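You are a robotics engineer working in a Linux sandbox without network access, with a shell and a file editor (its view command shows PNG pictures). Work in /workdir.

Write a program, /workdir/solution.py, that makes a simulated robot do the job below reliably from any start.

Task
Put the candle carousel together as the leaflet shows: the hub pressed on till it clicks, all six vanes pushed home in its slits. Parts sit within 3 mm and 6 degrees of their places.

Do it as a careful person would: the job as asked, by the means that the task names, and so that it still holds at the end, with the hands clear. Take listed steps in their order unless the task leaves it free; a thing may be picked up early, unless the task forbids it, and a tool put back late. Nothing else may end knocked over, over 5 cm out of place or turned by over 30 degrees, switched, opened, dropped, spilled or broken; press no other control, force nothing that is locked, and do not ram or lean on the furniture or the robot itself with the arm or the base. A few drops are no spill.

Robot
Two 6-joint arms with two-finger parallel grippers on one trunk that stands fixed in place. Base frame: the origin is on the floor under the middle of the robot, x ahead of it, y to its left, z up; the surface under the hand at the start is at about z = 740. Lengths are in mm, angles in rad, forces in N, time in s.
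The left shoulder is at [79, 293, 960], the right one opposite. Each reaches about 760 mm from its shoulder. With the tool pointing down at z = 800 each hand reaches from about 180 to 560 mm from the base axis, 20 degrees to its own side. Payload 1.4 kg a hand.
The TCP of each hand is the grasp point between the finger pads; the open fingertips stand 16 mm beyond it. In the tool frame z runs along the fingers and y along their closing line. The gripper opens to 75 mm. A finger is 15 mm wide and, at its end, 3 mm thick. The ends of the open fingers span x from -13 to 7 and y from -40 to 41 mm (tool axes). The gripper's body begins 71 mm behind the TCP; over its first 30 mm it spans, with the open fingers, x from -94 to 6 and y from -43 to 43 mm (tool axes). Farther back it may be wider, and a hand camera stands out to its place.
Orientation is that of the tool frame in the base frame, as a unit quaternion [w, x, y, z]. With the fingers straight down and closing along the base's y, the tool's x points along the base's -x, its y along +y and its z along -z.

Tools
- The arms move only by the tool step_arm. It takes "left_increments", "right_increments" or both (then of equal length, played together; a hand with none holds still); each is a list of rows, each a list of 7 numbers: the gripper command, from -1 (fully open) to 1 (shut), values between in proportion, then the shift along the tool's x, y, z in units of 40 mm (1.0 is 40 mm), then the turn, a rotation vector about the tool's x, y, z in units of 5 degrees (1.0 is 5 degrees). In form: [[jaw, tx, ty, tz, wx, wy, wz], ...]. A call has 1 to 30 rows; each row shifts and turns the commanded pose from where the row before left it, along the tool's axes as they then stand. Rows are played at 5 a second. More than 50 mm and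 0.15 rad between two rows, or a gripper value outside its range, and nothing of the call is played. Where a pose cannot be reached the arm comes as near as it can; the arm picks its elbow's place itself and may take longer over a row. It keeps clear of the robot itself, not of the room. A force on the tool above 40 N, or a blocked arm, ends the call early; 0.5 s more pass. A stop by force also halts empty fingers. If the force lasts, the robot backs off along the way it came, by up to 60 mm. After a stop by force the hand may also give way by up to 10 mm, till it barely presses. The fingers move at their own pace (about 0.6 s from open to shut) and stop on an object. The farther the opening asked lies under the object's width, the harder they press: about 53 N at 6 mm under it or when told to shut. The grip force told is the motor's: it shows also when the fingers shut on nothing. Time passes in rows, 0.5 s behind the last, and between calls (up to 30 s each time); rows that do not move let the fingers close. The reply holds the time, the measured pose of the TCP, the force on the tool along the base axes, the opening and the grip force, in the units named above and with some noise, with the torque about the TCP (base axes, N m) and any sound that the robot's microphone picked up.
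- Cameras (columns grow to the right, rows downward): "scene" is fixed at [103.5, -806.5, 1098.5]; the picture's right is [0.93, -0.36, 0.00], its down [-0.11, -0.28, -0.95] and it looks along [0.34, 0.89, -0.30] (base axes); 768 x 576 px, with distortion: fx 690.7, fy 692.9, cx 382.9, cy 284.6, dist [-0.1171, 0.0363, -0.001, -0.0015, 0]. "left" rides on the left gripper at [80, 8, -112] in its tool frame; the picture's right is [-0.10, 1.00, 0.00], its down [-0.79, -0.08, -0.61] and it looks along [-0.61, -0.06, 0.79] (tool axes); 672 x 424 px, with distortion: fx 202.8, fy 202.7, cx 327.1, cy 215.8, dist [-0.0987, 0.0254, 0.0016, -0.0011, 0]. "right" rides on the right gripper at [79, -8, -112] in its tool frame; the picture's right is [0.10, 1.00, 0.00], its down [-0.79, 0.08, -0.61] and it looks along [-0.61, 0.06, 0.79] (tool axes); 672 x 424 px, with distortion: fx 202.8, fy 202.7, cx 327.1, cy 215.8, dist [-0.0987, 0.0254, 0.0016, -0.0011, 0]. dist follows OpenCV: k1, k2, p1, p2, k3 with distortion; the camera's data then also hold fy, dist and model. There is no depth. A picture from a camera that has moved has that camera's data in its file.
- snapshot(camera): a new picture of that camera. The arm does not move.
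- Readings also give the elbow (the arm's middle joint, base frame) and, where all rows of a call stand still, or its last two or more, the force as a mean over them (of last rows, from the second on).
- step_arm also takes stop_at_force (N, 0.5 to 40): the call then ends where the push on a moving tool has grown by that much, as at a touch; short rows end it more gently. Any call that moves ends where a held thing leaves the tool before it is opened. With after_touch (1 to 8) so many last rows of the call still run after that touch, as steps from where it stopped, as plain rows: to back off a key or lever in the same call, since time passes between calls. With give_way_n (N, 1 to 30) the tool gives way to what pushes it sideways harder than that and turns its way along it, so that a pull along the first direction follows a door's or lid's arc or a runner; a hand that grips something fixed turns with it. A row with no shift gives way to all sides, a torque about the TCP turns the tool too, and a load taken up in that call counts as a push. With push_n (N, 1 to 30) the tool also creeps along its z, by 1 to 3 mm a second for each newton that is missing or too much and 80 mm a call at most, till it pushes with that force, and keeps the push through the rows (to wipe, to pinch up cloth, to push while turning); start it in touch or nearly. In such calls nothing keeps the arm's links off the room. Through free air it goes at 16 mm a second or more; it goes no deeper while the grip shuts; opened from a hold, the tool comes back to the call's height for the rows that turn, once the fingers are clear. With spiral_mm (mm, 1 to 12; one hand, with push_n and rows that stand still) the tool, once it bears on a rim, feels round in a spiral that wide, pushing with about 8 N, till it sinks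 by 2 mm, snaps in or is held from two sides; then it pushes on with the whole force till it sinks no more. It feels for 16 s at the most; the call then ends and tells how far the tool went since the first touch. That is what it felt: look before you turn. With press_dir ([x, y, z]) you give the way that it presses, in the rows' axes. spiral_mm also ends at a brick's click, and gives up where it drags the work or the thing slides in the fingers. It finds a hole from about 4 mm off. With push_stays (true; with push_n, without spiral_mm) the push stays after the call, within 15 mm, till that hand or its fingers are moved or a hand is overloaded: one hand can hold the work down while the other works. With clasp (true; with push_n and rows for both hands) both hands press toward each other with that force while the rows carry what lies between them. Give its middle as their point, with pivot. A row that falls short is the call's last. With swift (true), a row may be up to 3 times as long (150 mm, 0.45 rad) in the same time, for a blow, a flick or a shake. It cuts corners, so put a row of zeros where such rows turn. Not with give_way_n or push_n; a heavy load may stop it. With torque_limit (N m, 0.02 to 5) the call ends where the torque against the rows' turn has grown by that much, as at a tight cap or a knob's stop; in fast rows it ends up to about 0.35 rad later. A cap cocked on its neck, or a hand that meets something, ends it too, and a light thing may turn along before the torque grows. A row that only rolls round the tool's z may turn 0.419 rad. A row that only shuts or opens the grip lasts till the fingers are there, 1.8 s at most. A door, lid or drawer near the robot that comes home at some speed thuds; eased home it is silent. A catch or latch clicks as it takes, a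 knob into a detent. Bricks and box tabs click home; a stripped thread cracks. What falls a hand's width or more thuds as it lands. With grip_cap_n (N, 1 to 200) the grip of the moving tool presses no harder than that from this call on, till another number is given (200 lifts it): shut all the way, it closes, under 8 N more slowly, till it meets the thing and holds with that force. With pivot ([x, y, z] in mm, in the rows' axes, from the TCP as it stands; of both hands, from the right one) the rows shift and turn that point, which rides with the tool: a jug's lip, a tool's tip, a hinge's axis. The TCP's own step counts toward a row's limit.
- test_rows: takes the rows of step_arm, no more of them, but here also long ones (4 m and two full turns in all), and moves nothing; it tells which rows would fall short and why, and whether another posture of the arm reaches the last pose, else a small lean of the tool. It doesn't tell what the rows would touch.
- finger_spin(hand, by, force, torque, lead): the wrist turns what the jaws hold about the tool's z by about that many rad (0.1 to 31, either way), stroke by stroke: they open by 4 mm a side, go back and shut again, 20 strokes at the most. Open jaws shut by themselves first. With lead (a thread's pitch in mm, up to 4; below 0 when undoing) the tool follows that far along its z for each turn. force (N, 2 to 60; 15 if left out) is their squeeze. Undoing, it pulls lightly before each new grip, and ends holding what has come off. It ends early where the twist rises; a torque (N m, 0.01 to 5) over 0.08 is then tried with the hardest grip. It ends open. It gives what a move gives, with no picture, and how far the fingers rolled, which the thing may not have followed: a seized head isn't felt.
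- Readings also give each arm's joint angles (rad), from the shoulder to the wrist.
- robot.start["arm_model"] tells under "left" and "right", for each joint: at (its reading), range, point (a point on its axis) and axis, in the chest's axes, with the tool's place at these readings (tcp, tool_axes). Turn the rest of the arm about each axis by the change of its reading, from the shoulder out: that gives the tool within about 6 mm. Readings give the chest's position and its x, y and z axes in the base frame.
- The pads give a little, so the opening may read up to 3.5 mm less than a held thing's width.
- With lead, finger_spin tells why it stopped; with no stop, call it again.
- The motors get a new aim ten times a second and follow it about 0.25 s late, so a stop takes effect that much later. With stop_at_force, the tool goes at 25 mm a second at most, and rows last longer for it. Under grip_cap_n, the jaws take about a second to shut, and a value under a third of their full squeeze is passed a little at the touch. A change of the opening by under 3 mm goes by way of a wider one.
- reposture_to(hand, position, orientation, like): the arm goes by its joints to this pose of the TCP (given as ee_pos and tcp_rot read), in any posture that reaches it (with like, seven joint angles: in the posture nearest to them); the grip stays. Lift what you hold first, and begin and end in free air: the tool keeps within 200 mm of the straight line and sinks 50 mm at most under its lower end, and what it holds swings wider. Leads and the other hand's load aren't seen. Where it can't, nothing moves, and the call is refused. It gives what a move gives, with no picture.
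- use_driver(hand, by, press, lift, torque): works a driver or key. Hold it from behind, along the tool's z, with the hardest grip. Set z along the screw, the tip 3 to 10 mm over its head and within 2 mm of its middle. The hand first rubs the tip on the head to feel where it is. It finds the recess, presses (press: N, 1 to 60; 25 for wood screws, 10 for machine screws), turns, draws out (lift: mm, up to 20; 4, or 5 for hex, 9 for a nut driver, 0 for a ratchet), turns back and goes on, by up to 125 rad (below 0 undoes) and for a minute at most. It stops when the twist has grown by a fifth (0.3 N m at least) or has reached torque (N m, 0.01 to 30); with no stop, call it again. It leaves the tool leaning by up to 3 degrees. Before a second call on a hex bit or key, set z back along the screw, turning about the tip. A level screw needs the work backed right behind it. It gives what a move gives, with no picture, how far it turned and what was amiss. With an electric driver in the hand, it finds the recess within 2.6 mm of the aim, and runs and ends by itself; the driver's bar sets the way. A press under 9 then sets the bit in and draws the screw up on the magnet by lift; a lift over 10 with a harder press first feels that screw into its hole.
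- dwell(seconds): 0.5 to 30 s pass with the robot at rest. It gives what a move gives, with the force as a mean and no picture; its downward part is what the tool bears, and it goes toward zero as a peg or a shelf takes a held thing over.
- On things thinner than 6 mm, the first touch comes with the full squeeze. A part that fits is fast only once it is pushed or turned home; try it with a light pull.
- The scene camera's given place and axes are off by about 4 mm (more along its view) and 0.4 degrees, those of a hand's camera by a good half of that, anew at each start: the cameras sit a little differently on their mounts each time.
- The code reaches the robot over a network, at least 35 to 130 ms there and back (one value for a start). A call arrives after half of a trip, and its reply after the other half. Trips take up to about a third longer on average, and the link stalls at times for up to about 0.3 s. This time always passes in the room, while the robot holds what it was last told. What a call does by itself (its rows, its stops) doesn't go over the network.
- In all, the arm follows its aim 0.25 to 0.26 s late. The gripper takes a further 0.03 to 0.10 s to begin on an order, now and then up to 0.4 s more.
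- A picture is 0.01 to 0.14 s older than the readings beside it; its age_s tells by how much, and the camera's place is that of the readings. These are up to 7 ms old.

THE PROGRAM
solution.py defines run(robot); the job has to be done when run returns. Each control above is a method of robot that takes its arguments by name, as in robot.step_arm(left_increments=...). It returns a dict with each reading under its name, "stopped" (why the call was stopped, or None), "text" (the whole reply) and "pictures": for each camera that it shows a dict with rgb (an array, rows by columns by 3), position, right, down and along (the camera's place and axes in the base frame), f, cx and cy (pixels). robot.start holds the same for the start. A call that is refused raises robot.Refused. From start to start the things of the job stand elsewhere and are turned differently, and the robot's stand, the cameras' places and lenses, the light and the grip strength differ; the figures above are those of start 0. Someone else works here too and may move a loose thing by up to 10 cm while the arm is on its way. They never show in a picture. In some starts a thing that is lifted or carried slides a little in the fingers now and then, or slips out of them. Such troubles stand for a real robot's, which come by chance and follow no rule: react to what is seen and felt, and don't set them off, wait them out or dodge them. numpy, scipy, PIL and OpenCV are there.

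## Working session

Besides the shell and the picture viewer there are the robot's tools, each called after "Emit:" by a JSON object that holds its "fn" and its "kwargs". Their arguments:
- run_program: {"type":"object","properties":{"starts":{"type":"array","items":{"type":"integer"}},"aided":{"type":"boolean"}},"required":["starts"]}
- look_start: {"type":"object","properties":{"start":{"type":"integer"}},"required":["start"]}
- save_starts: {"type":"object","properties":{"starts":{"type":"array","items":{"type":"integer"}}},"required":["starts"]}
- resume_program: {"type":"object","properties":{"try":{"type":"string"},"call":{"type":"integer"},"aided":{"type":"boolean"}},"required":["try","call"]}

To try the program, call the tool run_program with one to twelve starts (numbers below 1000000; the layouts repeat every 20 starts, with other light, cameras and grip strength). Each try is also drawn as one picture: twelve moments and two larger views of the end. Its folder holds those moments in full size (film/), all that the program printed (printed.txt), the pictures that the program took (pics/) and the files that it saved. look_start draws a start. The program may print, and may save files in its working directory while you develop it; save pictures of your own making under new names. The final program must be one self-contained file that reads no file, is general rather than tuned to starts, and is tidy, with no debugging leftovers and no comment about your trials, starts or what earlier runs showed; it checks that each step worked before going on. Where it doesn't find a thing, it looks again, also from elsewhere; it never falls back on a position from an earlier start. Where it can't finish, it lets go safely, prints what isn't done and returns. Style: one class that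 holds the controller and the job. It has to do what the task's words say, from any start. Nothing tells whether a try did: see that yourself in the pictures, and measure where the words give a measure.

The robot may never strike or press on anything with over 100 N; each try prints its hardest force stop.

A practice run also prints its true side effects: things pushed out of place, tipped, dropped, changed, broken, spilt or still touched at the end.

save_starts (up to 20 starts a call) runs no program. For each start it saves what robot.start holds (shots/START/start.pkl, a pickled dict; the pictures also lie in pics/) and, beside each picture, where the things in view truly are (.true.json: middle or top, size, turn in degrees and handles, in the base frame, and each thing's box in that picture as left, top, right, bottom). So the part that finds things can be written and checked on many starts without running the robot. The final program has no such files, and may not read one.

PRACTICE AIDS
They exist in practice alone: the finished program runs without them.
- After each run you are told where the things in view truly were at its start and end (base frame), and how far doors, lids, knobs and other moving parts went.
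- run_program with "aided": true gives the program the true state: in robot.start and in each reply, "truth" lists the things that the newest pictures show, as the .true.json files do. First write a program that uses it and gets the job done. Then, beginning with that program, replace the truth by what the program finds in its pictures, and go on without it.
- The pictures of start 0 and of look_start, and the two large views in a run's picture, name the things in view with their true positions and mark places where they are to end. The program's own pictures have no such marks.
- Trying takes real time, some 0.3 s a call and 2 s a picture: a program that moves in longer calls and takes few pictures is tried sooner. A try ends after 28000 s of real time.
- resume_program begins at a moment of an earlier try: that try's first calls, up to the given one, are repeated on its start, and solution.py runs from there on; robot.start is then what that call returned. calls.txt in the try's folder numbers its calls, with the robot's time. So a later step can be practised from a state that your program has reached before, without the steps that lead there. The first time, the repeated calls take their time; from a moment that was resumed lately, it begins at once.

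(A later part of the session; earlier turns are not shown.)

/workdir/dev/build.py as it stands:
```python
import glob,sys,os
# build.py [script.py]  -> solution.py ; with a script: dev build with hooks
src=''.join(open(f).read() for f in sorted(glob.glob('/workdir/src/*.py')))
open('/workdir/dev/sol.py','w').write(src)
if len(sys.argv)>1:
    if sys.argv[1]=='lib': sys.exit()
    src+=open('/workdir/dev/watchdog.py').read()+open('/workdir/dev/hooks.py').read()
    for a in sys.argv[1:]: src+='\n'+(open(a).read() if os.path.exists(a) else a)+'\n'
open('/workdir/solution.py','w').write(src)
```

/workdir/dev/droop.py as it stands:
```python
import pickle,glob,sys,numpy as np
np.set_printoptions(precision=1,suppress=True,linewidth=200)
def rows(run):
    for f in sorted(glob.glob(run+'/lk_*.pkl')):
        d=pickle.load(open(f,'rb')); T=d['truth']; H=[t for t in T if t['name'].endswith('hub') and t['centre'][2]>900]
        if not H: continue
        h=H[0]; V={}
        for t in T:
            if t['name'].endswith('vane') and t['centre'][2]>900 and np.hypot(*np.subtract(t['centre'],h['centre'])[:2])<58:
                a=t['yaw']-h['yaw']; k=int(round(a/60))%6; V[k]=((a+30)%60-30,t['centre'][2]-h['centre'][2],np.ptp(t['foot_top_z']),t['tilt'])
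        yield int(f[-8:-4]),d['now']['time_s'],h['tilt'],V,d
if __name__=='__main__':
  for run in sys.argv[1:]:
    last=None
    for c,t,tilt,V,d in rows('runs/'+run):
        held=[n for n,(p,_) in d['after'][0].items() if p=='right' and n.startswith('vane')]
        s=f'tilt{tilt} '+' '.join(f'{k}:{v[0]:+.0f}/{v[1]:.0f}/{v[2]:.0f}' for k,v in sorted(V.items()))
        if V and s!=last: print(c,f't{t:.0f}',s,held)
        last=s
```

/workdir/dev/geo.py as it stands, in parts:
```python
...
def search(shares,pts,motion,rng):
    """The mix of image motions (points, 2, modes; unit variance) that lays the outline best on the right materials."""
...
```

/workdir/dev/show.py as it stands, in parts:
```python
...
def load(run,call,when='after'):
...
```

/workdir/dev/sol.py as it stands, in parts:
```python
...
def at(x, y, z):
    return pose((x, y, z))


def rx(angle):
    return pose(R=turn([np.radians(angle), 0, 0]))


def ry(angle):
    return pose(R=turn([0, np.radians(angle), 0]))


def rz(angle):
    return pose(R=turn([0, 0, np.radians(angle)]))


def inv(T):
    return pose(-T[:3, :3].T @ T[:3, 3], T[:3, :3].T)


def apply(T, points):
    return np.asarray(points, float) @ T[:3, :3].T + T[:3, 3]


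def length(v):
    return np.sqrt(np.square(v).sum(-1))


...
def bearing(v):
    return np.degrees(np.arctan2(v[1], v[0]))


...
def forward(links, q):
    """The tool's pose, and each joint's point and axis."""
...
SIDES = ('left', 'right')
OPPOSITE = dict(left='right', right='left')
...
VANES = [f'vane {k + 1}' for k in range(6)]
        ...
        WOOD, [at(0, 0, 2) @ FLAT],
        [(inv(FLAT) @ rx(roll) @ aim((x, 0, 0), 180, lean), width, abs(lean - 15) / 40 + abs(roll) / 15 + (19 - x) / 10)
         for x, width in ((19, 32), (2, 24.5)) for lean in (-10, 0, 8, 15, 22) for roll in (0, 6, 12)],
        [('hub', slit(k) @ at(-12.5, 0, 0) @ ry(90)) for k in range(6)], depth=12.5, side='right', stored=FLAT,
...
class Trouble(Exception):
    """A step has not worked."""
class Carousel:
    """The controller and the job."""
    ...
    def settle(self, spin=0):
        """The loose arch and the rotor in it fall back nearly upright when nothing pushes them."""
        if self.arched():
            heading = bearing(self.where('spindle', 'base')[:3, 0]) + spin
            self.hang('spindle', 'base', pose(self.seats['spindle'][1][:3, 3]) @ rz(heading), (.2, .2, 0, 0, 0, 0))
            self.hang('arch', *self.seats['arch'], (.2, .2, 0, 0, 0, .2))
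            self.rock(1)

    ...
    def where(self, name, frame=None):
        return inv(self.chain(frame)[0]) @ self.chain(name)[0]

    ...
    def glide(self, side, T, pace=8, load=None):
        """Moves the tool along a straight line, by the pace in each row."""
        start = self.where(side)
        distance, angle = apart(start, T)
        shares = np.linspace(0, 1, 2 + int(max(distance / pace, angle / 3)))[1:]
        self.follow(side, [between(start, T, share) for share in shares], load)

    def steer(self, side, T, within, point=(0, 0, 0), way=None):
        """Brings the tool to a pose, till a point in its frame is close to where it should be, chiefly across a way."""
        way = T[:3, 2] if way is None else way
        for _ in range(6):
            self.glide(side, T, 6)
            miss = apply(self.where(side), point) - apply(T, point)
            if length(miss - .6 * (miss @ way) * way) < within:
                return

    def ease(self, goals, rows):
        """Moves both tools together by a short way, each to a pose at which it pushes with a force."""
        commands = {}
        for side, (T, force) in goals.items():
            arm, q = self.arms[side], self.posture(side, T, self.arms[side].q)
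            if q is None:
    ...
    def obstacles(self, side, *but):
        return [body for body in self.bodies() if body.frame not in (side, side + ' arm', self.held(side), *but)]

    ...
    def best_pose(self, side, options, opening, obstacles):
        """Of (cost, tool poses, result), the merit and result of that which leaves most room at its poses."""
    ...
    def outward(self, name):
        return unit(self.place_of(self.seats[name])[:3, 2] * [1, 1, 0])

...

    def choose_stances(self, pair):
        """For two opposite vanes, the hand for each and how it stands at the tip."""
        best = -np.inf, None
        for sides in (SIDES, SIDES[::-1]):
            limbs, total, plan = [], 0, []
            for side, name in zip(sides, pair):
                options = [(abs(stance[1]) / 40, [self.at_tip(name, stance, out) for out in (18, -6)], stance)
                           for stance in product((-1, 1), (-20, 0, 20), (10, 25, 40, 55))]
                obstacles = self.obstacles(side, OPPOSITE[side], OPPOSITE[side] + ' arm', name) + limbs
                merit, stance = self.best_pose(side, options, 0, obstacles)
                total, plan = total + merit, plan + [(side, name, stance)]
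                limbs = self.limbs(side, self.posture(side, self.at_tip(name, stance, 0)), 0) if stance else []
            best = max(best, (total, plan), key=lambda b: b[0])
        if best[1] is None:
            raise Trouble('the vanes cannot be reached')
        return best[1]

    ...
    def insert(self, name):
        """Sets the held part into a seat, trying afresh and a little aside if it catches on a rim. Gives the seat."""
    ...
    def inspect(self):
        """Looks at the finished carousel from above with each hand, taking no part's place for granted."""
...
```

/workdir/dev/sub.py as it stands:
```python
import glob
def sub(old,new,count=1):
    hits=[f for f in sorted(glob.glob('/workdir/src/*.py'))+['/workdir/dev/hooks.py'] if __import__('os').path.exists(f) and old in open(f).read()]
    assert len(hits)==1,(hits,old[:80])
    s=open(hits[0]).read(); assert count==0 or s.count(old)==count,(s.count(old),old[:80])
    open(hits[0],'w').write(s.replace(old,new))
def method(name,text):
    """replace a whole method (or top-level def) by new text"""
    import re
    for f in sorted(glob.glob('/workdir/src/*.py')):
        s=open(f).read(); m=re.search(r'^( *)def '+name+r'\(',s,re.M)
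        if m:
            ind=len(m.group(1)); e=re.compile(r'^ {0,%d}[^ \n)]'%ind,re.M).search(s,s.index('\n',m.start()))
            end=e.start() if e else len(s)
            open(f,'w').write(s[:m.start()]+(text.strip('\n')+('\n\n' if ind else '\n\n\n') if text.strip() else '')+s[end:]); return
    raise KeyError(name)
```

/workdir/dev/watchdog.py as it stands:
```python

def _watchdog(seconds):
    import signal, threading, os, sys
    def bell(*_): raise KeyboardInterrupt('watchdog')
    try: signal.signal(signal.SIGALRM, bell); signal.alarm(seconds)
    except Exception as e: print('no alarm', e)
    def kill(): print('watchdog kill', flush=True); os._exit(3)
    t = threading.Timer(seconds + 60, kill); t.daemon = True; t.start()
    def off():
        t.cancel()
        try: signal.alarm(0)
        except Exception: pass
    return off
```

```bash
cd /workdir
cd dev; python3 build.py lib; cd ..; PYTHONPATH=dev python3 dev/droop.py 020_start143 | cut -c1-110 | head -70
```

```text
279 t379 tilt1 0:+0/1/21 ['vane 1']
285 t383 tilt2 0:+2/1/22 ['vane 1']
290 t394 tilt0 0:-3/-4/30 []
321 t431 tilt2 0:-2/-3/28 ['vane 2']
325 t434 tilt0 0:-2/-4/30 ['vane 2']
338 t446 tilt1 0:-3/-3/29 5:+1/-1/23 ['vane 2']
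343 t450 tilt2 0:-3/-3/27 5:+2/0/23 ['vane 2']
348 t459 tilt2 0:-3/-6/34 5:+0/-4/28 []
409 t540 tilt3 0:-3/-6/33 5:+0/-4/28 ['vane 3']
420 t549 tilt3 0:-2/-7/34 5:+0/-4/28 ['vane 3']
427 t554 tilt3 0:-3/-7/34 4:+2/2/23 5:-2/-4/28 ['vane 3']
432 t564 tilt3 0:-2/-5/33 4:+2/-3/26 5:-2/-6/34 []
474 t610 tilt3 0:-3/-6/34 3:+3/1/22 4:+0/-4/28 5:-3/-7/33 ['vane 4']
484 t620 tilt4 0:-2/-7/36 3:+1/2/22 4:-2/-3/27 5:-3/-6/33 ['vane 4']
489 t629 tilt3 0:-3/-3/30 3:-2/-5/30 4:-3/-6/34 5:-2/-5/32 []
528 t673 tilt3 0:-2/-4/32 3:-2/-4/29 4:-2/-7/33 5:-2/-6/34 ['vane 5']
540 t683 tilt4 0:-2/-4/33 2:-1/2/24 3:-3/-4/28 4:-2/-6/33 5:-2/-7/35 ['vane 5']
541 t683 tilt4 0:-2/-4/33 2:-1/2/24 3:-2/-4/28 4:-2/-6/33 5:-2/-7/35 ['vane 5']
545 t692 tilt0 0:-3/-4/31 2:-2/-3/28 3:-3/-4/30 4:-3/-4/30 5:-3/-4/30 []
580 t735 tilt0 0:-3/-4/31 1:+1/0/22 2:-2/-3/29 3:-3/-4/30 4:-2/-4/30 5:-2/-4/30 ['vane 6']
586 t739 tilt2 0:-2/-4/31 1:+2/0/22 2:-2/-3/27 3:-3/-4/31 4:-2/-5/32 5:-2/-5/32 ['vane 6']
587 t739 tilt2 0:-2/-4/31 1:+2/0/22 2:-2/-2/27 3:-3/-4/31 4:-2/-5/32 5:-2/-5/32 ['vane 6']
590 t744 tilt0 0:-2/-4/30 1:+2/-2/26 2:-2/-4/30 3:-2/-4/30 4:-2/-3/29 5:-2/-4/29 []
619 t802 tilt0 0:-2/-3/29 1:-2/-4/30 2:-2/-4/30 3:-2/-3/29 4:-2/-4/29 5:-2/-4/30 []
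638 t856 tilt0 0:-3/-3/29 1:-3/-3/29 2:-3/-3/29 3:-3/-4/30 4:-3/-4/30 5:-3/-3/29 []
658 t905 tilt0 0:-2/-4/30 1:-2/-4/30 2:-2/-4/30 3:-2/-3/29 4:-2/-3/29 5:-2/-3/29 []
699 t963 tilt1 0:-2/-3/29 1:-2/-4/30 2:-2/-4/30 3:-2/-4/30 4:-2/-3/29 5:-2/-3/28 []
706 t970 tilt0 0:-2/-4/30 1:-2/-4/30 2:-2/-4/30 3:-2/-4/29 4:-2/-3/29 5:-2/-3/29 []
751 t1055 tilt0 0:-2/-3/29 1:-3/-4/30 2:-3/-4/31 3:-2/-3/29 4:-3/-4/30 5:-3/-4/30 []
795 t1135 tilt0 0:-3/-4/30 1:-3/-4/30 2:-2/-4/29 3:-3/-4/31 4:-3/-4/30 5:-2/-4/29 []
844 t1214 tilt0 0:-3/-4/30 1:-2/-4/30 2:-3/-4/31 3:-3/-4/31 4:-2/-3/29 5:-3/-4/30 []
```

```bash
cd /workdir; for s in 136 137 138 139 140 141 142 143 144 145 146 147; do echo "#### $s $(grep -m1 VARIANT runs/020_start$s/log.txt)"; grep "   sq \|  before\|  after" runs/020_start$s/log.txt | sed -E 's#/5[234]( |$)# #g; s/hub\[([0-9]+) +(-?[0-9]+) +([0-9]+)\]/h\1,\2 /; s/ [lr]\[.*//; s/\|.*//; s/\[[0-9]+ //' | head -8; done; sed -n '200,290p' src/1_geometry.py
```

```text
#### 136 [0 t0] VARIANT D
t761]   before h395,52 -161/0 -3/30 +0/27 -2/30 -2/30 -2/29 -3/30 
t784]    sq h396,52 -161/1 -3/30 -1/28 -3/31 -3/30 -3/29 -3/29 
t789]    sq h395,52 -161/0 -3/31 -2/29 -2/30 -2/29 -2/29 -3/30 
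t794]    sq h395,52 -161/0 -3/22 -2/30 -2/30 -3/22 -2/29 -3/30 
t798]    sq h395,52 -161/0 -3/24 -2/30 -2/30 -3/24 -2/29 -2/30 
t803]    sq h396,52 -161/0 -2/29 -2/30 -2/30 -2/30 -2/29 -2/30/55 
t808]    sq h396,52 -161/0 -2/29 -2/30 -2/30 -2/30 -2/29 -2/30/55 
t810]   after h396,52 -161/0 -2/29 -2/30 -2/30 -2/30 -2/29 -2/30/55 
#### 137 [0 t0] VARIANT C
t765]   before h429,8 -180/0 -2/31 +4/23 -2/29 -2/29 -2/30/55 -2/30 
t793]    sq h429,8 -180/0 -2/31 +4/24 -2/29 -2/29 -2/30 -2/30 
t798]    sq h430,6 179/1 -3/30 +2/26 -2/30 +1/27 -2/30/55 -2/29 
t802]    sq h429,3 178/2 -5/23 +1/28 -2/32 +6/23 -2/29 -2/27 
t807]    sq h430,3 178/2 -4/25 +0/30 -2/32 +5/23 -2/30/55 -2/27 
t811]    sq h430,7 -180/0 -2/29 -1/29 -2/30 -2/29 -3/30 -2/29 
t816]    sq h429,7 -180/0 -2/29 -2/30 -2/30 -2/29 -3/30 -2/29 
t822]   after h429,7 -180/0 -2/29 -2/30 -2/30 -2/29 -3/30 -2/29 
#### 138 [0 t0] VARIANT A
t814]   before h471,60 132/0 -2/29 -2/30 +0/28 -2/30 -2/30 -2/29 
t834]    sq h472,60 132/0 -2/29 -2/30 +0/28 -2/30 -3/28 -2/29 
t837]    sq h472,59 131/1 -2/29 -2/31 -1/29 -2/31 -1/26 -2/30 
t840]    sq h473,57 131/2 -3/27 -4/24 -2/31 -3/32 +1/27 -3/29 
t843]    sq h473,55 129/2 -2/27 -2/29 -2/32 -2/33 +5/24 -2/28 
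t846]    sq h471,60 131/0 -2/29 -1/29 -2/30 -2/30 -2/29 -2/29 
t849]    sq h472,60 131/0 -2/29 -2/29 -2/30 -2/30 -2/29 -2/29 
t851]   after h472,60 131/0 -2/29 -2/29 -2/30 -2/30 -2/29 -2/29 
#### 139 [0 t0] VARIANT B
t913]   before h447,18 47/0 -3/30 -3/30 -3/30 +4/23 -3/31 -3/30 
t942]    sq h445,19 46/0 -2/29 -2/30/55 -3/30 +4/24 -3/30 -2/28 
t947]    sq h444,19 45/1 -2/29 -2/31 -2/32 +2/27 -2/31 -1/27 
t952]    sq h444,18 45/1 -2/28 -2/30 -3/26 +1/29 -2/32 +0/22 
t958]    sq h446,19 45/0 -2/30 -2/31/55 -2/30 -1/29 -2/30 -2/29 
t963]    sq h446,19 45/0 -2/30 -2/31/55 -2/30 -1/29 -2/30 -2/29 
t969]   after h446,19 45/0 -2/30 -2/31/55 -2/30 -1/29 -2/30 -2/29 
t969]   before h446,19 45/0 -2/30 -2/31/55 -2/30 -1/29 -2/30 -2/29 
#### 140 [0 t0] VARIANT A
t772]   before h408,27 135/2 -2/33 -2/33 +1/28 -2/28 -2/26 -2/29 
t794]    sq h410,26 135/1 -3/31 -2/32 +0/28 -2/29 -2/27 -2/29 
t797]    sq h413,27 133/1 -2/31 -2/32 +0/28 -2/29 -1/23 -2/30 
t800]    sq h413,26 133/0 -2/30 -3/24 -1/29 -2/29 +0/27 -2/29 
t803]    sq h413,25 133/0 -2/30 -2/26 -2/30 -2/29 +0/23 -2/29 
t806]    sq h413,26 133/0 -2/30 -2/30 -2/29 -2/29 -1/28 -2/30 
t809]    sq h413,27 133/0 -2/31 -2/29 -2/29 -2/29 -1/28 -2/30 
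t812]   after h413,27 133/0 -2/31 -2/29 -2/29 -2/29 -1/28 -2/30 
#### 141 [0 t0] VARIANT D
t848]   before h466,32 -113/0 +0/28 -2/29 -2/29 -2/29 -2/29 -2/30 
t876]    sq h465,31 -113/1 -1/29 -2/30 -2/28 -2/29 -2/29 -2/31 
t881]    sq h465,30 -114/1 -2/31 -2/30 +0/27 -2/29 -2/29 -2/31 
t886]    sq h467,27 -115/2 -3/32 -3/33 +4/25 -3/28 -3/27 -4/24 
t890]    sq h466,26 -116/2 -2/32 -2/33 +6/23 -2/28 -2/26 -4/24 
t895]    sq h466,32 -116/0 -2/30 -2/30 +0/27 -2/29 -2/29 +0/27 
t900]    sq h466,31 -116/0 -2/30 -2/30 +0/28 -2/29 -2/29 +0/27 
t906]   after h466,31 -116/0 -2/30 -2/30 +0/28 -2/29 -2/29 +0/27 
#### 142 [0 t0] VARIANT B
t970]   before h430,67 135/0 -2/29 -3/31/56 -2/30 -2/30 -2/30 -2/29 
t993]    sq h430,67 135/0 -3/29 -3/30/55 -3/30 -3/30 -3/30 -3/29 
t999]    sq h429,66 135/0 -2/29 -2/32 -2/30 -2/30 -3/28 -2/29 
t1004]    sq h430,67 135/0 -2/29 -3/25 -2/30 -2/30 -3/25 -2/29 
t1010]    sq h429,67 135/0 -2/29 -2/29 -2/30 -2/30 -2/29 -2/29 
t1015]    sq h429,67 135/0 -2/29 -2/29 -2/30 -2/30 -2/29 -2/29 
t1017]   after h429,67 135/0 -2/29 -2/29 -2/30 -2/30 -2/29 -2/29 
t1017]   before h429,67 135/0 -2/29 -2/29 -2/30 -2/30 -2/29 -2/29 
#### 143 [0 t0] VARIANT B
t744]   before h449,47 -168/0 -2/30/55 +2/26 -2/30 -2/30 -2/29 -2/29 
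t778]    sq h449,47 -168/0 -2/30 +1/27 -2/30 -3/29 -2/29 -2/29 
t783]    sq h449,47 -168/0 -3/30 -1/28 -3/30 -3/29 -3/29 -3/29 
t788]    sq h448,47 -168/0 -3/24 -2/29 -2/29 -3/23 -2/29 -2/30 
t794]    sq h449,48 -168/0 -2/29 -2/30 -2/30 -2/29 -2/29 -2/30 
t799]    sq h449,48 -168/0 -2/29 -2/30 -2/30 -2/29 -2/29 -2/30 
t802]   after h449,48 -168/0 -2/29 -2/30 -2/30 -2/29 -2/29 -2/30 
t802]   before h449,48 -168/0 -2/29 -2/30 -2/30 -2/29 -2/29 -2/30 
#### 144 [0 t0] VARIANT C
t874]   before h450,81 -169/3 -2/26 +1/25 -2/30 -2/34 -2/32 -2/29 
t898]    sq h445,80 -169/1 -2/28 +0/27 -2/31 -2/32 -2/30 -2/29 
t903]    sq h441,80 -169/0 -3/30 -1/29 -2/30 -2/30 -2/29 -2/30 
t907]    sq h442,75 -171/2 -5/23 -2/31 -2/33 +5/23 -2/28 -2/27 
t912]    sq h442,75 -171/2 -5/23 -2/32 -2/33 +5/25 -2/28 -2/27 
t917]    sq h441,79 -171/0 +0/28 -2/30 -2/30 +1/26 -2/29 -2/29 
t921]    sq h442,80 -171/0 -1/28 -2/30 -2/30 -2/29 -2/29 -2/29 
t931]   after h442,80 -171/0 -1/28 -2/30 -2/30 -2/29 -2/29 -2/29 
#### 145 [0 t0] VARIANT D
t772]   before h398,73 -163/0 -2/30 -2/29 -2/29 -2/29 -2/30 -2/30 
t795]    sq h399,72 -163/0 -3/29 -3/29 -3/29 -3/29 -3/30 -3/29 
t800]    sq h398,72 -163/0 -2/31 -2/30 -2/29 -2/29 -2/29 -2/30 
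t804]    sq h399,72 -162/0 -4/24 -2/29 -2/30 -2/24 -2/29 -2/29 
t809]    sq h399,71 -162/0 -5/22 -3/30 -2/30 -2/24 -3/29 -3/29 
t814]    sq h399,72 -163/0 -2/28 -2/29 -2/30 -2/30 -2/30 -2/29 
t818]    sq h398,72 -163/0 -2/29 -2/30 -2/29 -2/29 -2/29 -2/29 
t828]   after h398,72 -163/0 -2/29 -2/30 -2/29 -2/29 -2/29 -2/29 
#### 146 [0 t0] VARIANT C
t710]   before h426,52 -168/0 -2/30 +1/27 -1/28 -2/29 -2/29 -2/29 
t740]    sq h427,52 -168/1 -2/29 +0/27 -1/29 -2/30 -2/29 -2/29 
t745]    sq h426,52 -169/0 -2/29 +0/28 -2/30 -2/29 -2/29 -2/29 
t750]    sq h427,52 -168/0 -3/24 -2/29 -2/30 -4/24 -2/29 -2/29 
t754]    sq h426,52 -168/0 -3/23 -2/30 -2/29 -4/23 -2/29 -3/30 
t759]    sq h427,51 -168/0 -2/29 -3/30 -3/30 -2/30 -3/29 -3/29/55 
t763]    sq h427,51 -168/0 -2/29 -3/30 -3/30 -3/29 -3/29 -3/29/55 
t769]   after h427,51 -168/0 -2/29 -3/30 -3/30 -3/29 -3/29 -3/29/55 
#### 147 [0 t0] VARIANT C
t797]   before h439,59 -168/2 -2/33 +1/27 -2/27 -2/26 -3/30 -3/32 
t828]    sq h441,59 -169/2 -2/32 +1/27 -2/28 -2/26 -2/30 -2/32 
t833]    sq h443,58 -170/1 -3/32 -1/29 -2/30 +0/23 -3/30 -3/30 
t837]    sq h443,57 -170/1 -3/24 -2/30 -2/29 +1/28 -2/30 -2/30 
t842]    sq h443,55 -170/1 -4/27 -3/31 -2/30 +3/23 -3/29 -3/29 
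t846]    sq h444,57 -170/0 -2/29 -2/30 -2/29 +2/26 -2/30 -2/30 
t851]    sq h444,58 -170/0 -2/30 -2/30 -2/29 +1/26 -2/30 -2/30 
t857]   after h444,58 -170/0 -2/30 -2/30 -2/29 +1/26 -2/30 -2/30 
def placed(form, T, frame, balls=None):
    """A shape at a pose, with the middle and half size of the upright box round it."""
    return SimpleNamespace(form=form, T=T, frame=frame, balls=balls,
                           box=(apply(T, form.centre), np.abs(T[:3, :3]) @ form.half))


def slit(k):
    """The mouth of a slit in the hub's frame: x points out, y runs along the slit."""
    return rz(60 * k) @ at(24, 0, 12) @ rx(35)


def kit_shapes():
    """The parts and their holders, each with its foot at the origin; a vane's foot is the end of its tab."""
    base = [(lathe([(82, 0), (85, 3.5), (85, 17.5), (84, 19.8), (82, 20.8)], 48), WALNUT), (lathe([(2.6, 20), (2.6, 20.85)], 12), HOLE)]
    arch = [(box(-13.5, 13.5, -9, 9, 127, 148), WOOD), (lathe([(5.5, 126.95), (5.5, 148.05)], 12), HOLE)]
    dots = [(50, 37), (50, 62), (50, 87.2), (44, 111.2), (27.1, 129.5)]
    for s in (-1, 1):
        base.append((box(s * 43.8, s * 56.6, -6.4, 6.4, 20, 20.85), HOLE))
        base += [(lathe([(r, 20.8), (r, top)]) + [0, s * 64.5, 0], material)
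                 for r, top, material in ((15.8, 22.9, BRASS), (11.7, 35.2, BRASS), (7.2, 35.25, HOLE))]
        arch += [(box(s * 42.3, s * 58, -5.8, 5.8, 12, 87.4), WOOD), (box(s * 44, s * 56, -5.6, 5.6, 0, 12), WOOD)]
        arch += [(np.array([[s * r * np.cos(a), y, 87.4 + r * np.sin(a)] for r in (42.3, 58) for y in (-5.8, 5.8)
                            for a in np.radians([13 * k, 13 * k + 13])]), WOOD) for k in range(6)]
        arch += [(apply(at(s * x, 0, z) @ rx(90), lathe([(2.5, -6.1), (2.5, 6.1)], 12)), RED) for x, z in dots]
    spindle = [(lathe([(2.4, 0), (2.4, 176)], 12), STEEL), (lathe([(34, 17.5), (34, 21.9)], 40), WHITE),
               (lathe([(3.5, 78.3), (6.7, 81.5), (6.7, 99.3), (3.5, 102.5)], 16), RED)]
    tiers = [(10.8, 21.9), (6.3, 36.1)], [(8.3, 36.1), (3.5, 49.5)], [(5.5, 49.5), (.3, 62.8)]
    spindle += [(apply(rz(120 * k) @ at(21, 0, 0), lathe(tier, 16)), GREEN) for k in range(3) for tier in tiers]
    hub = [(prism([apply(rz(30 + 60 * k), [27.7, 0, 0])[:2] for k in range(6)], 0, 24), RED),
           (lathe([(3.1, -.05), (3.1, 24.05)], 12), HOLE)]
    hub += [(apply(slit(k) @ at(0, -.25, -.35), box(-1, .05, -6.6, 6.6, -3.7, 3.7)), HOLE) for k in range(6)]
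    blade = [(-24.7, 4.8), (26, 16), (35.5, 14.5), (41.3, 7.7)]
    vane = box(-39.8, -24.7, -4.8, 4.8, -2, 2), prism(blade + [(43.2, 0)] + [(x, -y) for x, y in blade], -2, 2)
    return dict(
        base=base, arch=arch, spindle=spindle, hub=hub, vane=[(apply(inv(FLAT), points), WOOD) for points in vane],
        sweep=[(lathe([(96, 0), (96, 24)]), OTHER)],
        candle=[(lathe([(7, 0), (7, 56.5), (1.9, 64.5)]), WHITE)],
        finial=[(lathe([(5.7, 8), (8, 11.9), (8.3, 20.2), (5.8, 27.3), (.9, 38)]), GREEN)],
        block=[(box(-85, 85, -120, 120, 0, 22), WOOD)],
        rest=[(box(-110, 110, -95, 95, 0, 7.8), WALNUT)]
        + [(box(x - 3.7, x + 3.7, -90, 90, 7.8, 20), WOOD) for x in (-82.4, -26.2, 26.2, 82.4)])


def robot_shapes():
    """Fingers and palm in the tool's frame, the limbs along z from their upper joint."""
    tip = [(6.3, 15.8, 0, 3), (-6.1, 15.8, 0, 3)]
    middle = [(5, -5.2, 0, 6.7), (-24.9, -5.2, .6, 6.7)]
    root = [(6.8, -55.8, 3.2, 25.4), (-48.8, -31.5, 2.4, 12), (-48.8, -55.8, 4.2, 20)]
    finger = [np.array([[x, y, z] for x, z, *ys in rows for y in ys]) for rows in (tip + middle, middle + root)]
    finger += [np.array([[x, y, z] for y in (6, 14) for x, z in [(-48, -32), (-94, -56), (-94, -62), (-48, -62)]]),
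               box(-48, 7, 0, 24, -68, -56)]
    palm = [box(-94, 7, -43, 43, -90, -66), lathe([(30, -200), (30, -90)], 12) + [-44, 0, 0],
            box(-96, -70, -20, 20, -200, -90)]
    pieces = dict(finger=finger, thumb=[points * [1, -1, 1] for points in finger], palm=palm,
                  lens=[box(-20, 75, -12, 12, -126, -114), box(72, 101, -20, 20, -135, -105)],
                  wrist=[lathe([(42, -35), (42, 100)], 8)], forearm=[lathe([(40, -35), (36, 270)], 8)],
                  upper=[lathe([(45, -40), (45, 300)], 8)])
    return {kind: [(points, HAND) for points in group] for kind, group in pieces.items()}


def room_shapes():
    """What the hands keep off, in the base frame: the table, the robot's stand, the room for the leaflet."""
    leaflet = [[x, y, z] for y in (-300, 400) for x, z in [(625, 740), (765, 1010), (900, 1010), (900, 740)]]
    return dict(table=[(box(180, 900, -800, 800, 700, TABLE_TOP), TABLE)],
                stand=[(box(-200, 172, -460, 460, 700, 862), OTHER)], leaflet=[(np.array(leaflet, float), OTHER)])


def gap(ones, others, limit):
    """The least distance between two lists of placed shapes or their guard balls, if it is under the limit."""
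    for a, b in product(*([body.balls for body in group if body.balls is not None] for group in (ones, others))):
        limit = min(limit, (length(a[:, None, :3] - b[:, :3]) - a[:, 3:] - b[:, 3]).min())
    a, b = np.array([body.box for body in ones])[:, None], np.array([body.box for body in others])
    bounds = (np.abs(a - b)[..., 0, :] - (a + b)[..., 1, :]).max(-1)
    for i, j in sorted(zip(*np.nonzero(bounds < limit)), key=lambda pair: bounds[pair]):
        for one, two in ((ones[i], others[j]), (others[j], ones[i])) if bounds[i, j] < limit else ():
            form, points = one.form, apply(inv(one.T) @ two.T, two.form.skin)
            points = points[(np.abs(points - form.centre) < form.half + limit).all(1)]
            heights = form.walls[:, :3] @ points.T + form.walls[:, 3:]
            limit = np.maximum.reduceat(heights, form.cuts).min(initial=limit)
    return limit
```

```bash
cd /workdir; sed -n '1,130p' src/1_geometry.py
```

```text
"""Puts the candle carousel together with two arms, guided by the hand cameras.

Every thing, hand and camera is a frame in one tree. A Kalman filter holds the frames' errors
and corrects them by laying the edges of a model of the scene on the edges in each picture.
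Lengths are in mm, forces in N, joint angles in rad and all other angles in degrees.
"""
from collections import Counter
from functools import cache
from itertools import product
from types import SimpleNamespace

import cv2
import numpy as np
from scipy.spatial import ConvexHull


# Poses

def pose(p=(0, 0, 0), R=None):
    T = np.eye(4)
    T[:3, 3] = p
    if R is not None:
        T[:3, :3] = R
    return T


def turn(vector):
    return cv2.Rodrigues(np.array(vector, float))[0]


def rotvec(R):
    return cv2.Rodrigues(np.array(R))[0].ravel()


def rotation(axes):
    """The rotation nearest to three rounded axes."""
    u, _, v = np.linalg.svd(np.transpose(axes))
    return u @ v


def at(x, y, z):
    return pose((x, y, z))


def rx(angle):
    return pose(R=turn([np.radians(angle), 0, 0]))


def ry(angle):
    return pose(R=turn([0, np.radians(angle), 0]))


def rz(angle):
    return pose(R=turn([0, 0, np.radians(angle)]))


def inv(T):
    return pose(-T[:3, :3].T @ T[:3, 3], T[:3, :3].T)


def apply(T, points):
    return np.asarray(points, float) @ T[:3, :3].T + T[:3, 3]


def length(v):
    return np.sqrt(np.square(v).sum(-1))


def cross(a, b):
    return a[..., [1, 2, 0]] * b[..., [2, 0, 1]] - a[..., [2, 0, 1]] * b[..., [1, 2, 0]]


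def unit(v):
    return v / np.maximum(length(v), 1e-9)[..., None]


def apart(T, U):
    """The distance and the angle between two poses."""
    return length(T[:3, 3] - U[:3, 3]), np.degrees(length(rotvec(T[:3, :3].T @ U[:3, :3])))


def between(T, U, share):
    return pose(T[:3, 3] + share * (U[:3, 3] - T[:3, 3]),
                T[:3, :3] @ turn(share * rotvec(T[:3, :3].T @ U[:3, :3])))


def twists(T):
    """As columns, the motions (shift of the origin, turn) along and about a pose's axes."""
    axes = T[:3, :3].T
    return np.block([[axes, 0 * axes], [cross(T[:3, 3], axes), axes]]).T


def aim(point, heading, lean):
    """A tool pose whose fingers point down, leaning toward a heading."""
    return pose(point) @ rz(heading) @ ry(180 - lean)


def bearing(v):
    return np.degrees(np.arctan2(v[1], v[0]))


def wrap(angle):
    return (angle + 180) % 360 - 180


# Arm kinematics

JOINTS = [0, 1, 3, 4, 5, 6]


def arm_links(model, chest):
    axes = unit(np.array(model['axis'])[JOINTS])
    return SimpleNamespace(rest=np.array(model['at'])[JOINTS], limits=np.array(model['range'])[JOINTS],
                           points=np.array(model['point'])[JOINTS] + chest, axes=axes,
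                           skew=np.array([cross(np.eye(3), axis) for axis in axes]),
                           tool=pose(np.array(model['tcp']) + chest, rotation(model['tool_axes'])))


def forward(links, q):
    """The tool's pose, and each joint's point and axis."""
    a = (q - links.rest)[:, None, None]
    turns = np.eye(3) + np.sin(a) * links.skew + (1 - np.cos(a)) * links.skew @ links.skew
    R, t, points, axes = np.eye(3), np.zeros(3), np.empty((6, 3)), np.empty((6, 3))
    for i in range(6):
        points[i], axes[i] = R @ links.points[i] + t, R @ links.axes[i]
        R = R @ turns[i]
        t = points[i] - R @ links.points[i]
    return pose(t, R) @ links.tool, points, axes
```

```bash
cd /workdir; for s in 139 142; do n=$(grep -n "force on the tool" runs/020_start$s/log.txt | head -1 | cut -d: -f1); sed -n "$((n-7)),$((n+1))p" runs/020_start$s/log.txt | sed -E 's/ (ar|ba|bl|ca1|ca2|sp|fi):[0-9]+\/[0-9]+//g' | cut -c1-190; echo; done; grep -h "grasp vane" runs/020_start14[0-7]/log.txt | awk '{$1="";$2="";$5="";$NF="";print}' | sed -E 's/lean.*//' | sort | uniq -c
```

```text
[264 t373]   DONE hub [-0.   0.1  0.1 -0.2  0.1 -0.1] ar[446 18 824]99/0 hu[445 19 923]144/0
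[264 t373] ===== pick vane 1 real 557
[264 t373]   grasp vane 1 [-5.  -0.  59.5] 32 lean 8 0s
[267 t383]   travel right [ 369.5 -242.2  816.5] head 107 lean 7 leeway 0.27
[268 t383]   look r hu:61/87 re:457/76 va1:50/87 va2:48/89 va3:40/78 va4:90/91 va5:52/91 va6:39/91  | va1 [ 229.7 -123.5   22.1] true[ 0.   1.1 -0.1] tilt0
[269 t386]   steer 1 [ 0.4 -1.   1.4] 0.3deg
[270 t386]   look r re:485/76 va1:49/87 va2:32/89 va3:39/79 va4:98/91 va5:55/92 va6:35/90  | va1 [ 229.7 -123.5   22.1] true[-0.1  1.1 -0.1] tilt0
[279 t396]    NOTE stopped in row 3 (right hand): the force on the tool passed its limit at 40 N (the readings are from after the stop); the commanded pose is now the measured one []
[279 t397]   TROUBLE a move was stopped: stopped in row 3 (right hand): the force on the tool passed its limit at 40 N (the readings are from after the stop); the commanded pose is now the m

[238 t321]   DONE hub [ 0.  -0.  -0.3  0.1  0.2  0.3] ar[429 68 824]-79/0 hu[428 67 923]-139/0
[238 t321] ===== pick vane 1 real 453
[238 t321]   grasp vane 1 [-4.8 -0.  60.1] 32 lean 15 0s
[240 t327]   travel right [ 372.1 -209.2  815.3] head 64 lean 16 leeway 0.97
[241 t327]   look r re:476/85 va1:45/91 va2:48/92 va3:37/73 va4:75/92 va5:39/85 va6:26/86  | va1 [-226.9   91.1   22. ] true[ 0.  -0.2 -0. ] tilt0
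[242 t330]   steer 1 [-1.7 -0.6 -0.2] 0.2deg
[243 t330]   look r re:497/86 va1:42/89 va2:25/88 va3:33/84 va4:89/91 va5:51/89 va6:27/86  | va1 [-226.9   91.1   22. ] true[ 0.1 -0.2 -0. ] tilt0
[252 t340]    NOTE stopped in row 3 (right hand): the force on the tool passed its limit at 44 N (the readings are from after the stop); the commanded pose is now the measured one []
[252 t341]   TROUBLE a move was stopped: stopped in row 3 (right hand): the force on the tool passed its limit at 44 N (the readings are from after the stop); the commanded pose is now the m

      1   grasp vane  [-4.6 -0. 60.7] 32 
     44   grasp vane  [-4.8 -0. 60.1] 32 
      3   grasp vane  [-5. -0. 58.8] 32 
      1   grasp vane  [-5. -0. 59.5] 32 
```

```bash
cd /workdir; cat > /tmp/a.py <<'E'
import pickle,sys,re,glob; sys.path.insert(0,'dev')
from sol import *
np.set_printoptions(precision=1,suppress=True,linewidth=200)
for s,a,b in ((139,269,280),(142,242,253)):
    R=pickle.load(open(f'runs/020_start{s}/rec.pkl','rb')); L=pickle.load(open(glob.glob(f'runs/020_start{s}/ck_0000*')[0],'rb'))['arms']['right'].links
    for r in R:
        if a<=r['call']<=b:
            T=forward(L,r['path'][-1])[0]; print(s,r['call'],'miss',apply(inv(T),forward(L,r['q'])[0][:3,3]),'cmd',apply(inv(T),forward(L,r['cmd'])[0][:3,3]),'F',np.array(r['F'])@T[:3,:3])
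for s in range(136,148):
    t=open(f'runs/020_start{s}/log.txt').read().split('\n'); o=[]
    for i,l in enumerate(t):
        if 'grasp vane' in l:
            st=[x for x in t[i:i+9] if 'steer' in x]
            if len(st)>1: m=re.search(r'steer (\d+) \[(.*)\]',st[1]); o.append(re.search(r'lean (\d+)',l).group(1)+':'+m.group(1)+'/'+m.group(2).split()[-1])
    print(s,' '.join(o))
E
python3 /tmp/a.py
```

```text
139 269 miss [ 1.  -0.1 -1.8] cmd [ 0.6  0.1 -0.5] F [-0.4 -0.5 -2. ]
139 274 miss [ 2.9  3.9 -8.5] cmd [-0.   0.2  0.5] F [ -6.9  -0.9 -27.7]
139 278 miss [ 3.1  6.2 -5.9] cmd [-1.3  2.7  4.1] F [ -7.3  -2.7 -30.6]
139 279 miss [  3.5   2.  -11.1] cmd [  3.5   2.  -11.1] F [ -4.9  -2.6 -18.3]
142 242 miss [ 1.2  1.3 -0.2] cmd [1.7 0.4 0.9] F [ 0.9  1.1 -1.3]
142 247 miss [ 5.9  3.8 -8.9] cmd [ 1.1 -0.4  1. ] F [ -4.5   0.5 -29.4]
142 251 miss [ 7.1  5.6 -7.4] cmd [2.4 2.9 4.4] F [ -4.1   0.5 -34. ]
142 252 miss [  3.6   2.2 -11.7] cmd [  3.6   2.2 -11.7] F [ -3.7  -0.8 -15.9]
136 15:1/-0. 15:6/-0.1 15:2/0.2 8:4/0. 8:2/-0.1 15:3/0.
137 15:1/0.3 15:6/0.2 10:15/1.5 15:6/0.4 15:4/0.7 6:15/1.1
138 15:3/0.5 15:6/0.1 15:6/-0.3 15:5/0.7 15:5/0.7 15:2/0.2
139 8:1/0.1 8:2/-0.2 15:21/1.4 0:5/-0.1 0:5/-0. 0:8/-0.2
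140 15:6/0.1 15:2/0. 15:4/-0.2 15:2/0.4 15:3/0.6 15:2/0.
141 15:5/0. 15:6/0.2 15:2/-0.5 15:1/0.5 15:1/0.9 15:6/-0.3
142 15:6/-0. 15:9/-0. 15:24/1.7 15:4/0. 15:6/-0.1 15:3/-0.1
143 15:1/-0.3 15:4/-0.6 15:24/1.5 15:4/0.1 15:3/-0.1 15:1/0.7
144 15:9/0.6 15:2/0.7 15:8/-0.5 15:9/0.7 15:2/1.1 15:5/-0.
145 15:1/0.1 15:3/0.2 22:11/0.6 15:2/-0.1 15:1/0.5 15:1/-0.3
146 15:9/0.3 15:6/0.4 15:3/0.2 15:3/0.5 15:3/0.1 15:6/0.2
147 8:4/-0.1 15:4/0. 15:4/-0.1 0:2/-1.2 0:2/-0.8 0:1/-0.5
```

```bash
cd /workdir; cat > /tmp/ed.py <<'E'
import sys; sys.path.insert(0,'/workdir/dev')
from sub import *
sub("(19 - x) / 10)\n         for x, width in ((19, 32), (2, 24.5))", "(16 - x) / 10)\n         for x, width in ((16, 31), (2, 24.5))")
method('steer', '''
    def steer(self, side, T, within, point=(0, 0, 0), way=None):
        """Brings the tool to a pose, till a point in its frame is close to where it should be, chiefly across a way."""
        way, start, sag = T[:3, 2] if way is None else way, self.where(side), self.arms[side].sag
        for attempt in range(6):
            self.glide(side, T, 6)
            miss = apply(self.where(side), point) - apply(T, point)
            if length(miss - .6 * (miss @ way) * way) < within:
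                return
            if attempt and length(miss) > 6:
                self.arms[side].sag = sag
                self.glide(side, start, 6)
                raise Trouble(f'something is in the way of the {side} hand')
''')
sub('''    def choose_stances(self, pair):''','''    def at_edge(self, name, stance):
        """The tool's pose when the pad of one open finger lies under a vane's lower edge."""
        (sign, tilt, slant, lean), rim = stance, apply(self.where(name), self.forms['vane'].skin)
        R = rz(bearing(self.outward(name)) + slant) @ rx(tilt) @ ry(180 + lean)
        return at(*rim[np.argmin(rim @ R[:3, 1])]) @ R @ rz(90 - 90 * sign) @ at(3, 37.5 * sign, -6)

    def choose_stances(self, pair):''')
E
python3 /tmp/ed.py; python3 dev/build.py lib
cat > /tmp/re.py <<'E'
import pickle,sys,glob,time; sys.path.insert(0,'/workdir/dev')
from sol import *
np.set_printoptions(precision=1,suppress=True,linewidth=200)
def load(f):
    st=pickle.load(open(f,'rb'))
    class R: start=st.pop('start'); Refused=KeyError
    c=Carousel(R); now=st.pop('now'); c.__dict__.update(st); c.now.update(now); return c
if __name__=='__main__':
  for s in eval(sys.argv[1]):
    c=load(sorted(glob.glob(f'/workdir/runs/020_start{s}/ck_*inspect.pkl'))[0]); res=[]
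    for spin in (0,30):
        c.settle(spin)
        for n in VANES:
            o=[]; t=time.time()
            for side in SIDES:
                opts=[(abs(st[1]-45)/30+abs(st[2]-10)/60,[T,at(0,0,0)@T@at(0,-8*st[0],0),T@at(0,-8*st[0],-35)],st) for st in product((-1,1),(35,45),(-10,10,30),(-45,-30,-15,0,15,30,45)) for T in [c.at_edge(n,st)]]
                m,st=c.best_pose(side,opts,75,c.obstacles(side,OPPOSITE[side],OPPOSITE[side]+' arm',n)); o.append(f'{side[0]} {m:5.1f} {str(st):20}')
            res.append((bearing(c.outward(n)),' '.join(o),f'{time.time()-t:.1f}s'))
    print(s,c.where('base')[:2,3])
    for r in sorted(res): print('  %4.0f'%r[0],*r[1:])
E
OMP_NUM_THREADS=1 python3 /tmp/re.py '[138,145]'
```

```text
Traceback (most recent call last):
  File "/tmp/re.py", line 1, in <module>
    import pickle,sys,glob,time; sys.path.insert(0,'/workdir/dev')
  File "/tmp/re.py", line 1, in <module>
    import pickle,sys,glob,time; sys.path.insert(0,'/workdir/dev')
AttributeError: module 're' has no attribute 'compile' (consider renaming '/tmp/re.py' since it has the same name as the standard library module named 're' and prevents importing that standard library module)
```

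```bash
cd /workdir; mv /tmp/re.py dev/edge.py; rm -rf /tmp/__pycache__; OMP_NUM_THREADS=1 python3 dev/edge.py '[138,145]'
```

```text
138 [472.1  67.8]
  -167 l   0.9 (-1, 45, 10, 30)     r   0.9 (-1, 45, 10, 45)     0.3s
  -137 l   0.9 (1, 45, 10, 15)      r   0.9 (-1, 45, 10, 30)     0.2s
  -107 l   0.9 (1, 45, 10, 15)      r   0.9 (-1, 45, 10, 30)     0.2s
   -77 l   0.9 (1, 45, 10, -15)     r   0.9 (1, 45, 10, 15)      0.3s
   -47 l  -0.7 (1, 45, 10, -30)     r   0.9 (1, 45, 10, 0)       0.3s
   -17 l  -inf None                 r   0.9 (1, 45, 10, -15)     0.3s
    13 l  -inf None                 r  -1.1 (1, 45, 30, -45)     0.3s
    43 l  -inf None                 r  -inf None                 0.3s
    73 l  -inf None                 r  -inf None                 0.3s
   103 l   0.6 (-1, 45, 30, 45)     r  -inf None                 0.3s
   133 l   0.9 (-1, 45, 10, 30)     r  -inf None                 0.3s
   163 l   0.9 (-1, 45, 10, 30)     r   0.3 (-1, 35, 30, 45)     0.3s
145 [405.5  68.7]
  -161 l   0.9 (-1, 45, 10, 30)     r   0.9 (-1, 45, 10, 45)     0.3s
  -131 l   0.9 (1, 45, 10, 45)      r   0.9 (-1, 45, 10, 45)     0.2s
  -101 l   0.9 (1, 45, 10, 15)      r   0.9 (-1, 45, 10, 30)     0.2s
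   -71 l   0.9 (1, 45, 10, -15)     r   0.9 (-1, 45, 10, 30)     0.2s
   -41 l  -0.0 (1, 35, 30, -30)     r   0.9 (1, 45, 10, 30)      0.3s
   -11 l  -inf None                 r   0.9 (1, 45, 10, 0)       0.3s
    19 l  -inf None                 r  -0.4 (1, 35, 30, -30)     0.3s
    49 l  -inf None                 r  -inf None                 0.3s
    79 l  -0.1 (-1, 35, 30, 45)     r  -inf None                 0.3s
   109 l   0.9 (-1, 45, 10, 45)     r  -inf None                 0.2s
   139 l   0.9 (-1, 45, 10, 30)     r  -inf None                 0.2s
   169 l   0.9 (-1, 45, 10, 30)     r   0.2 (-1, 35, 30, 45)     0.3s
```

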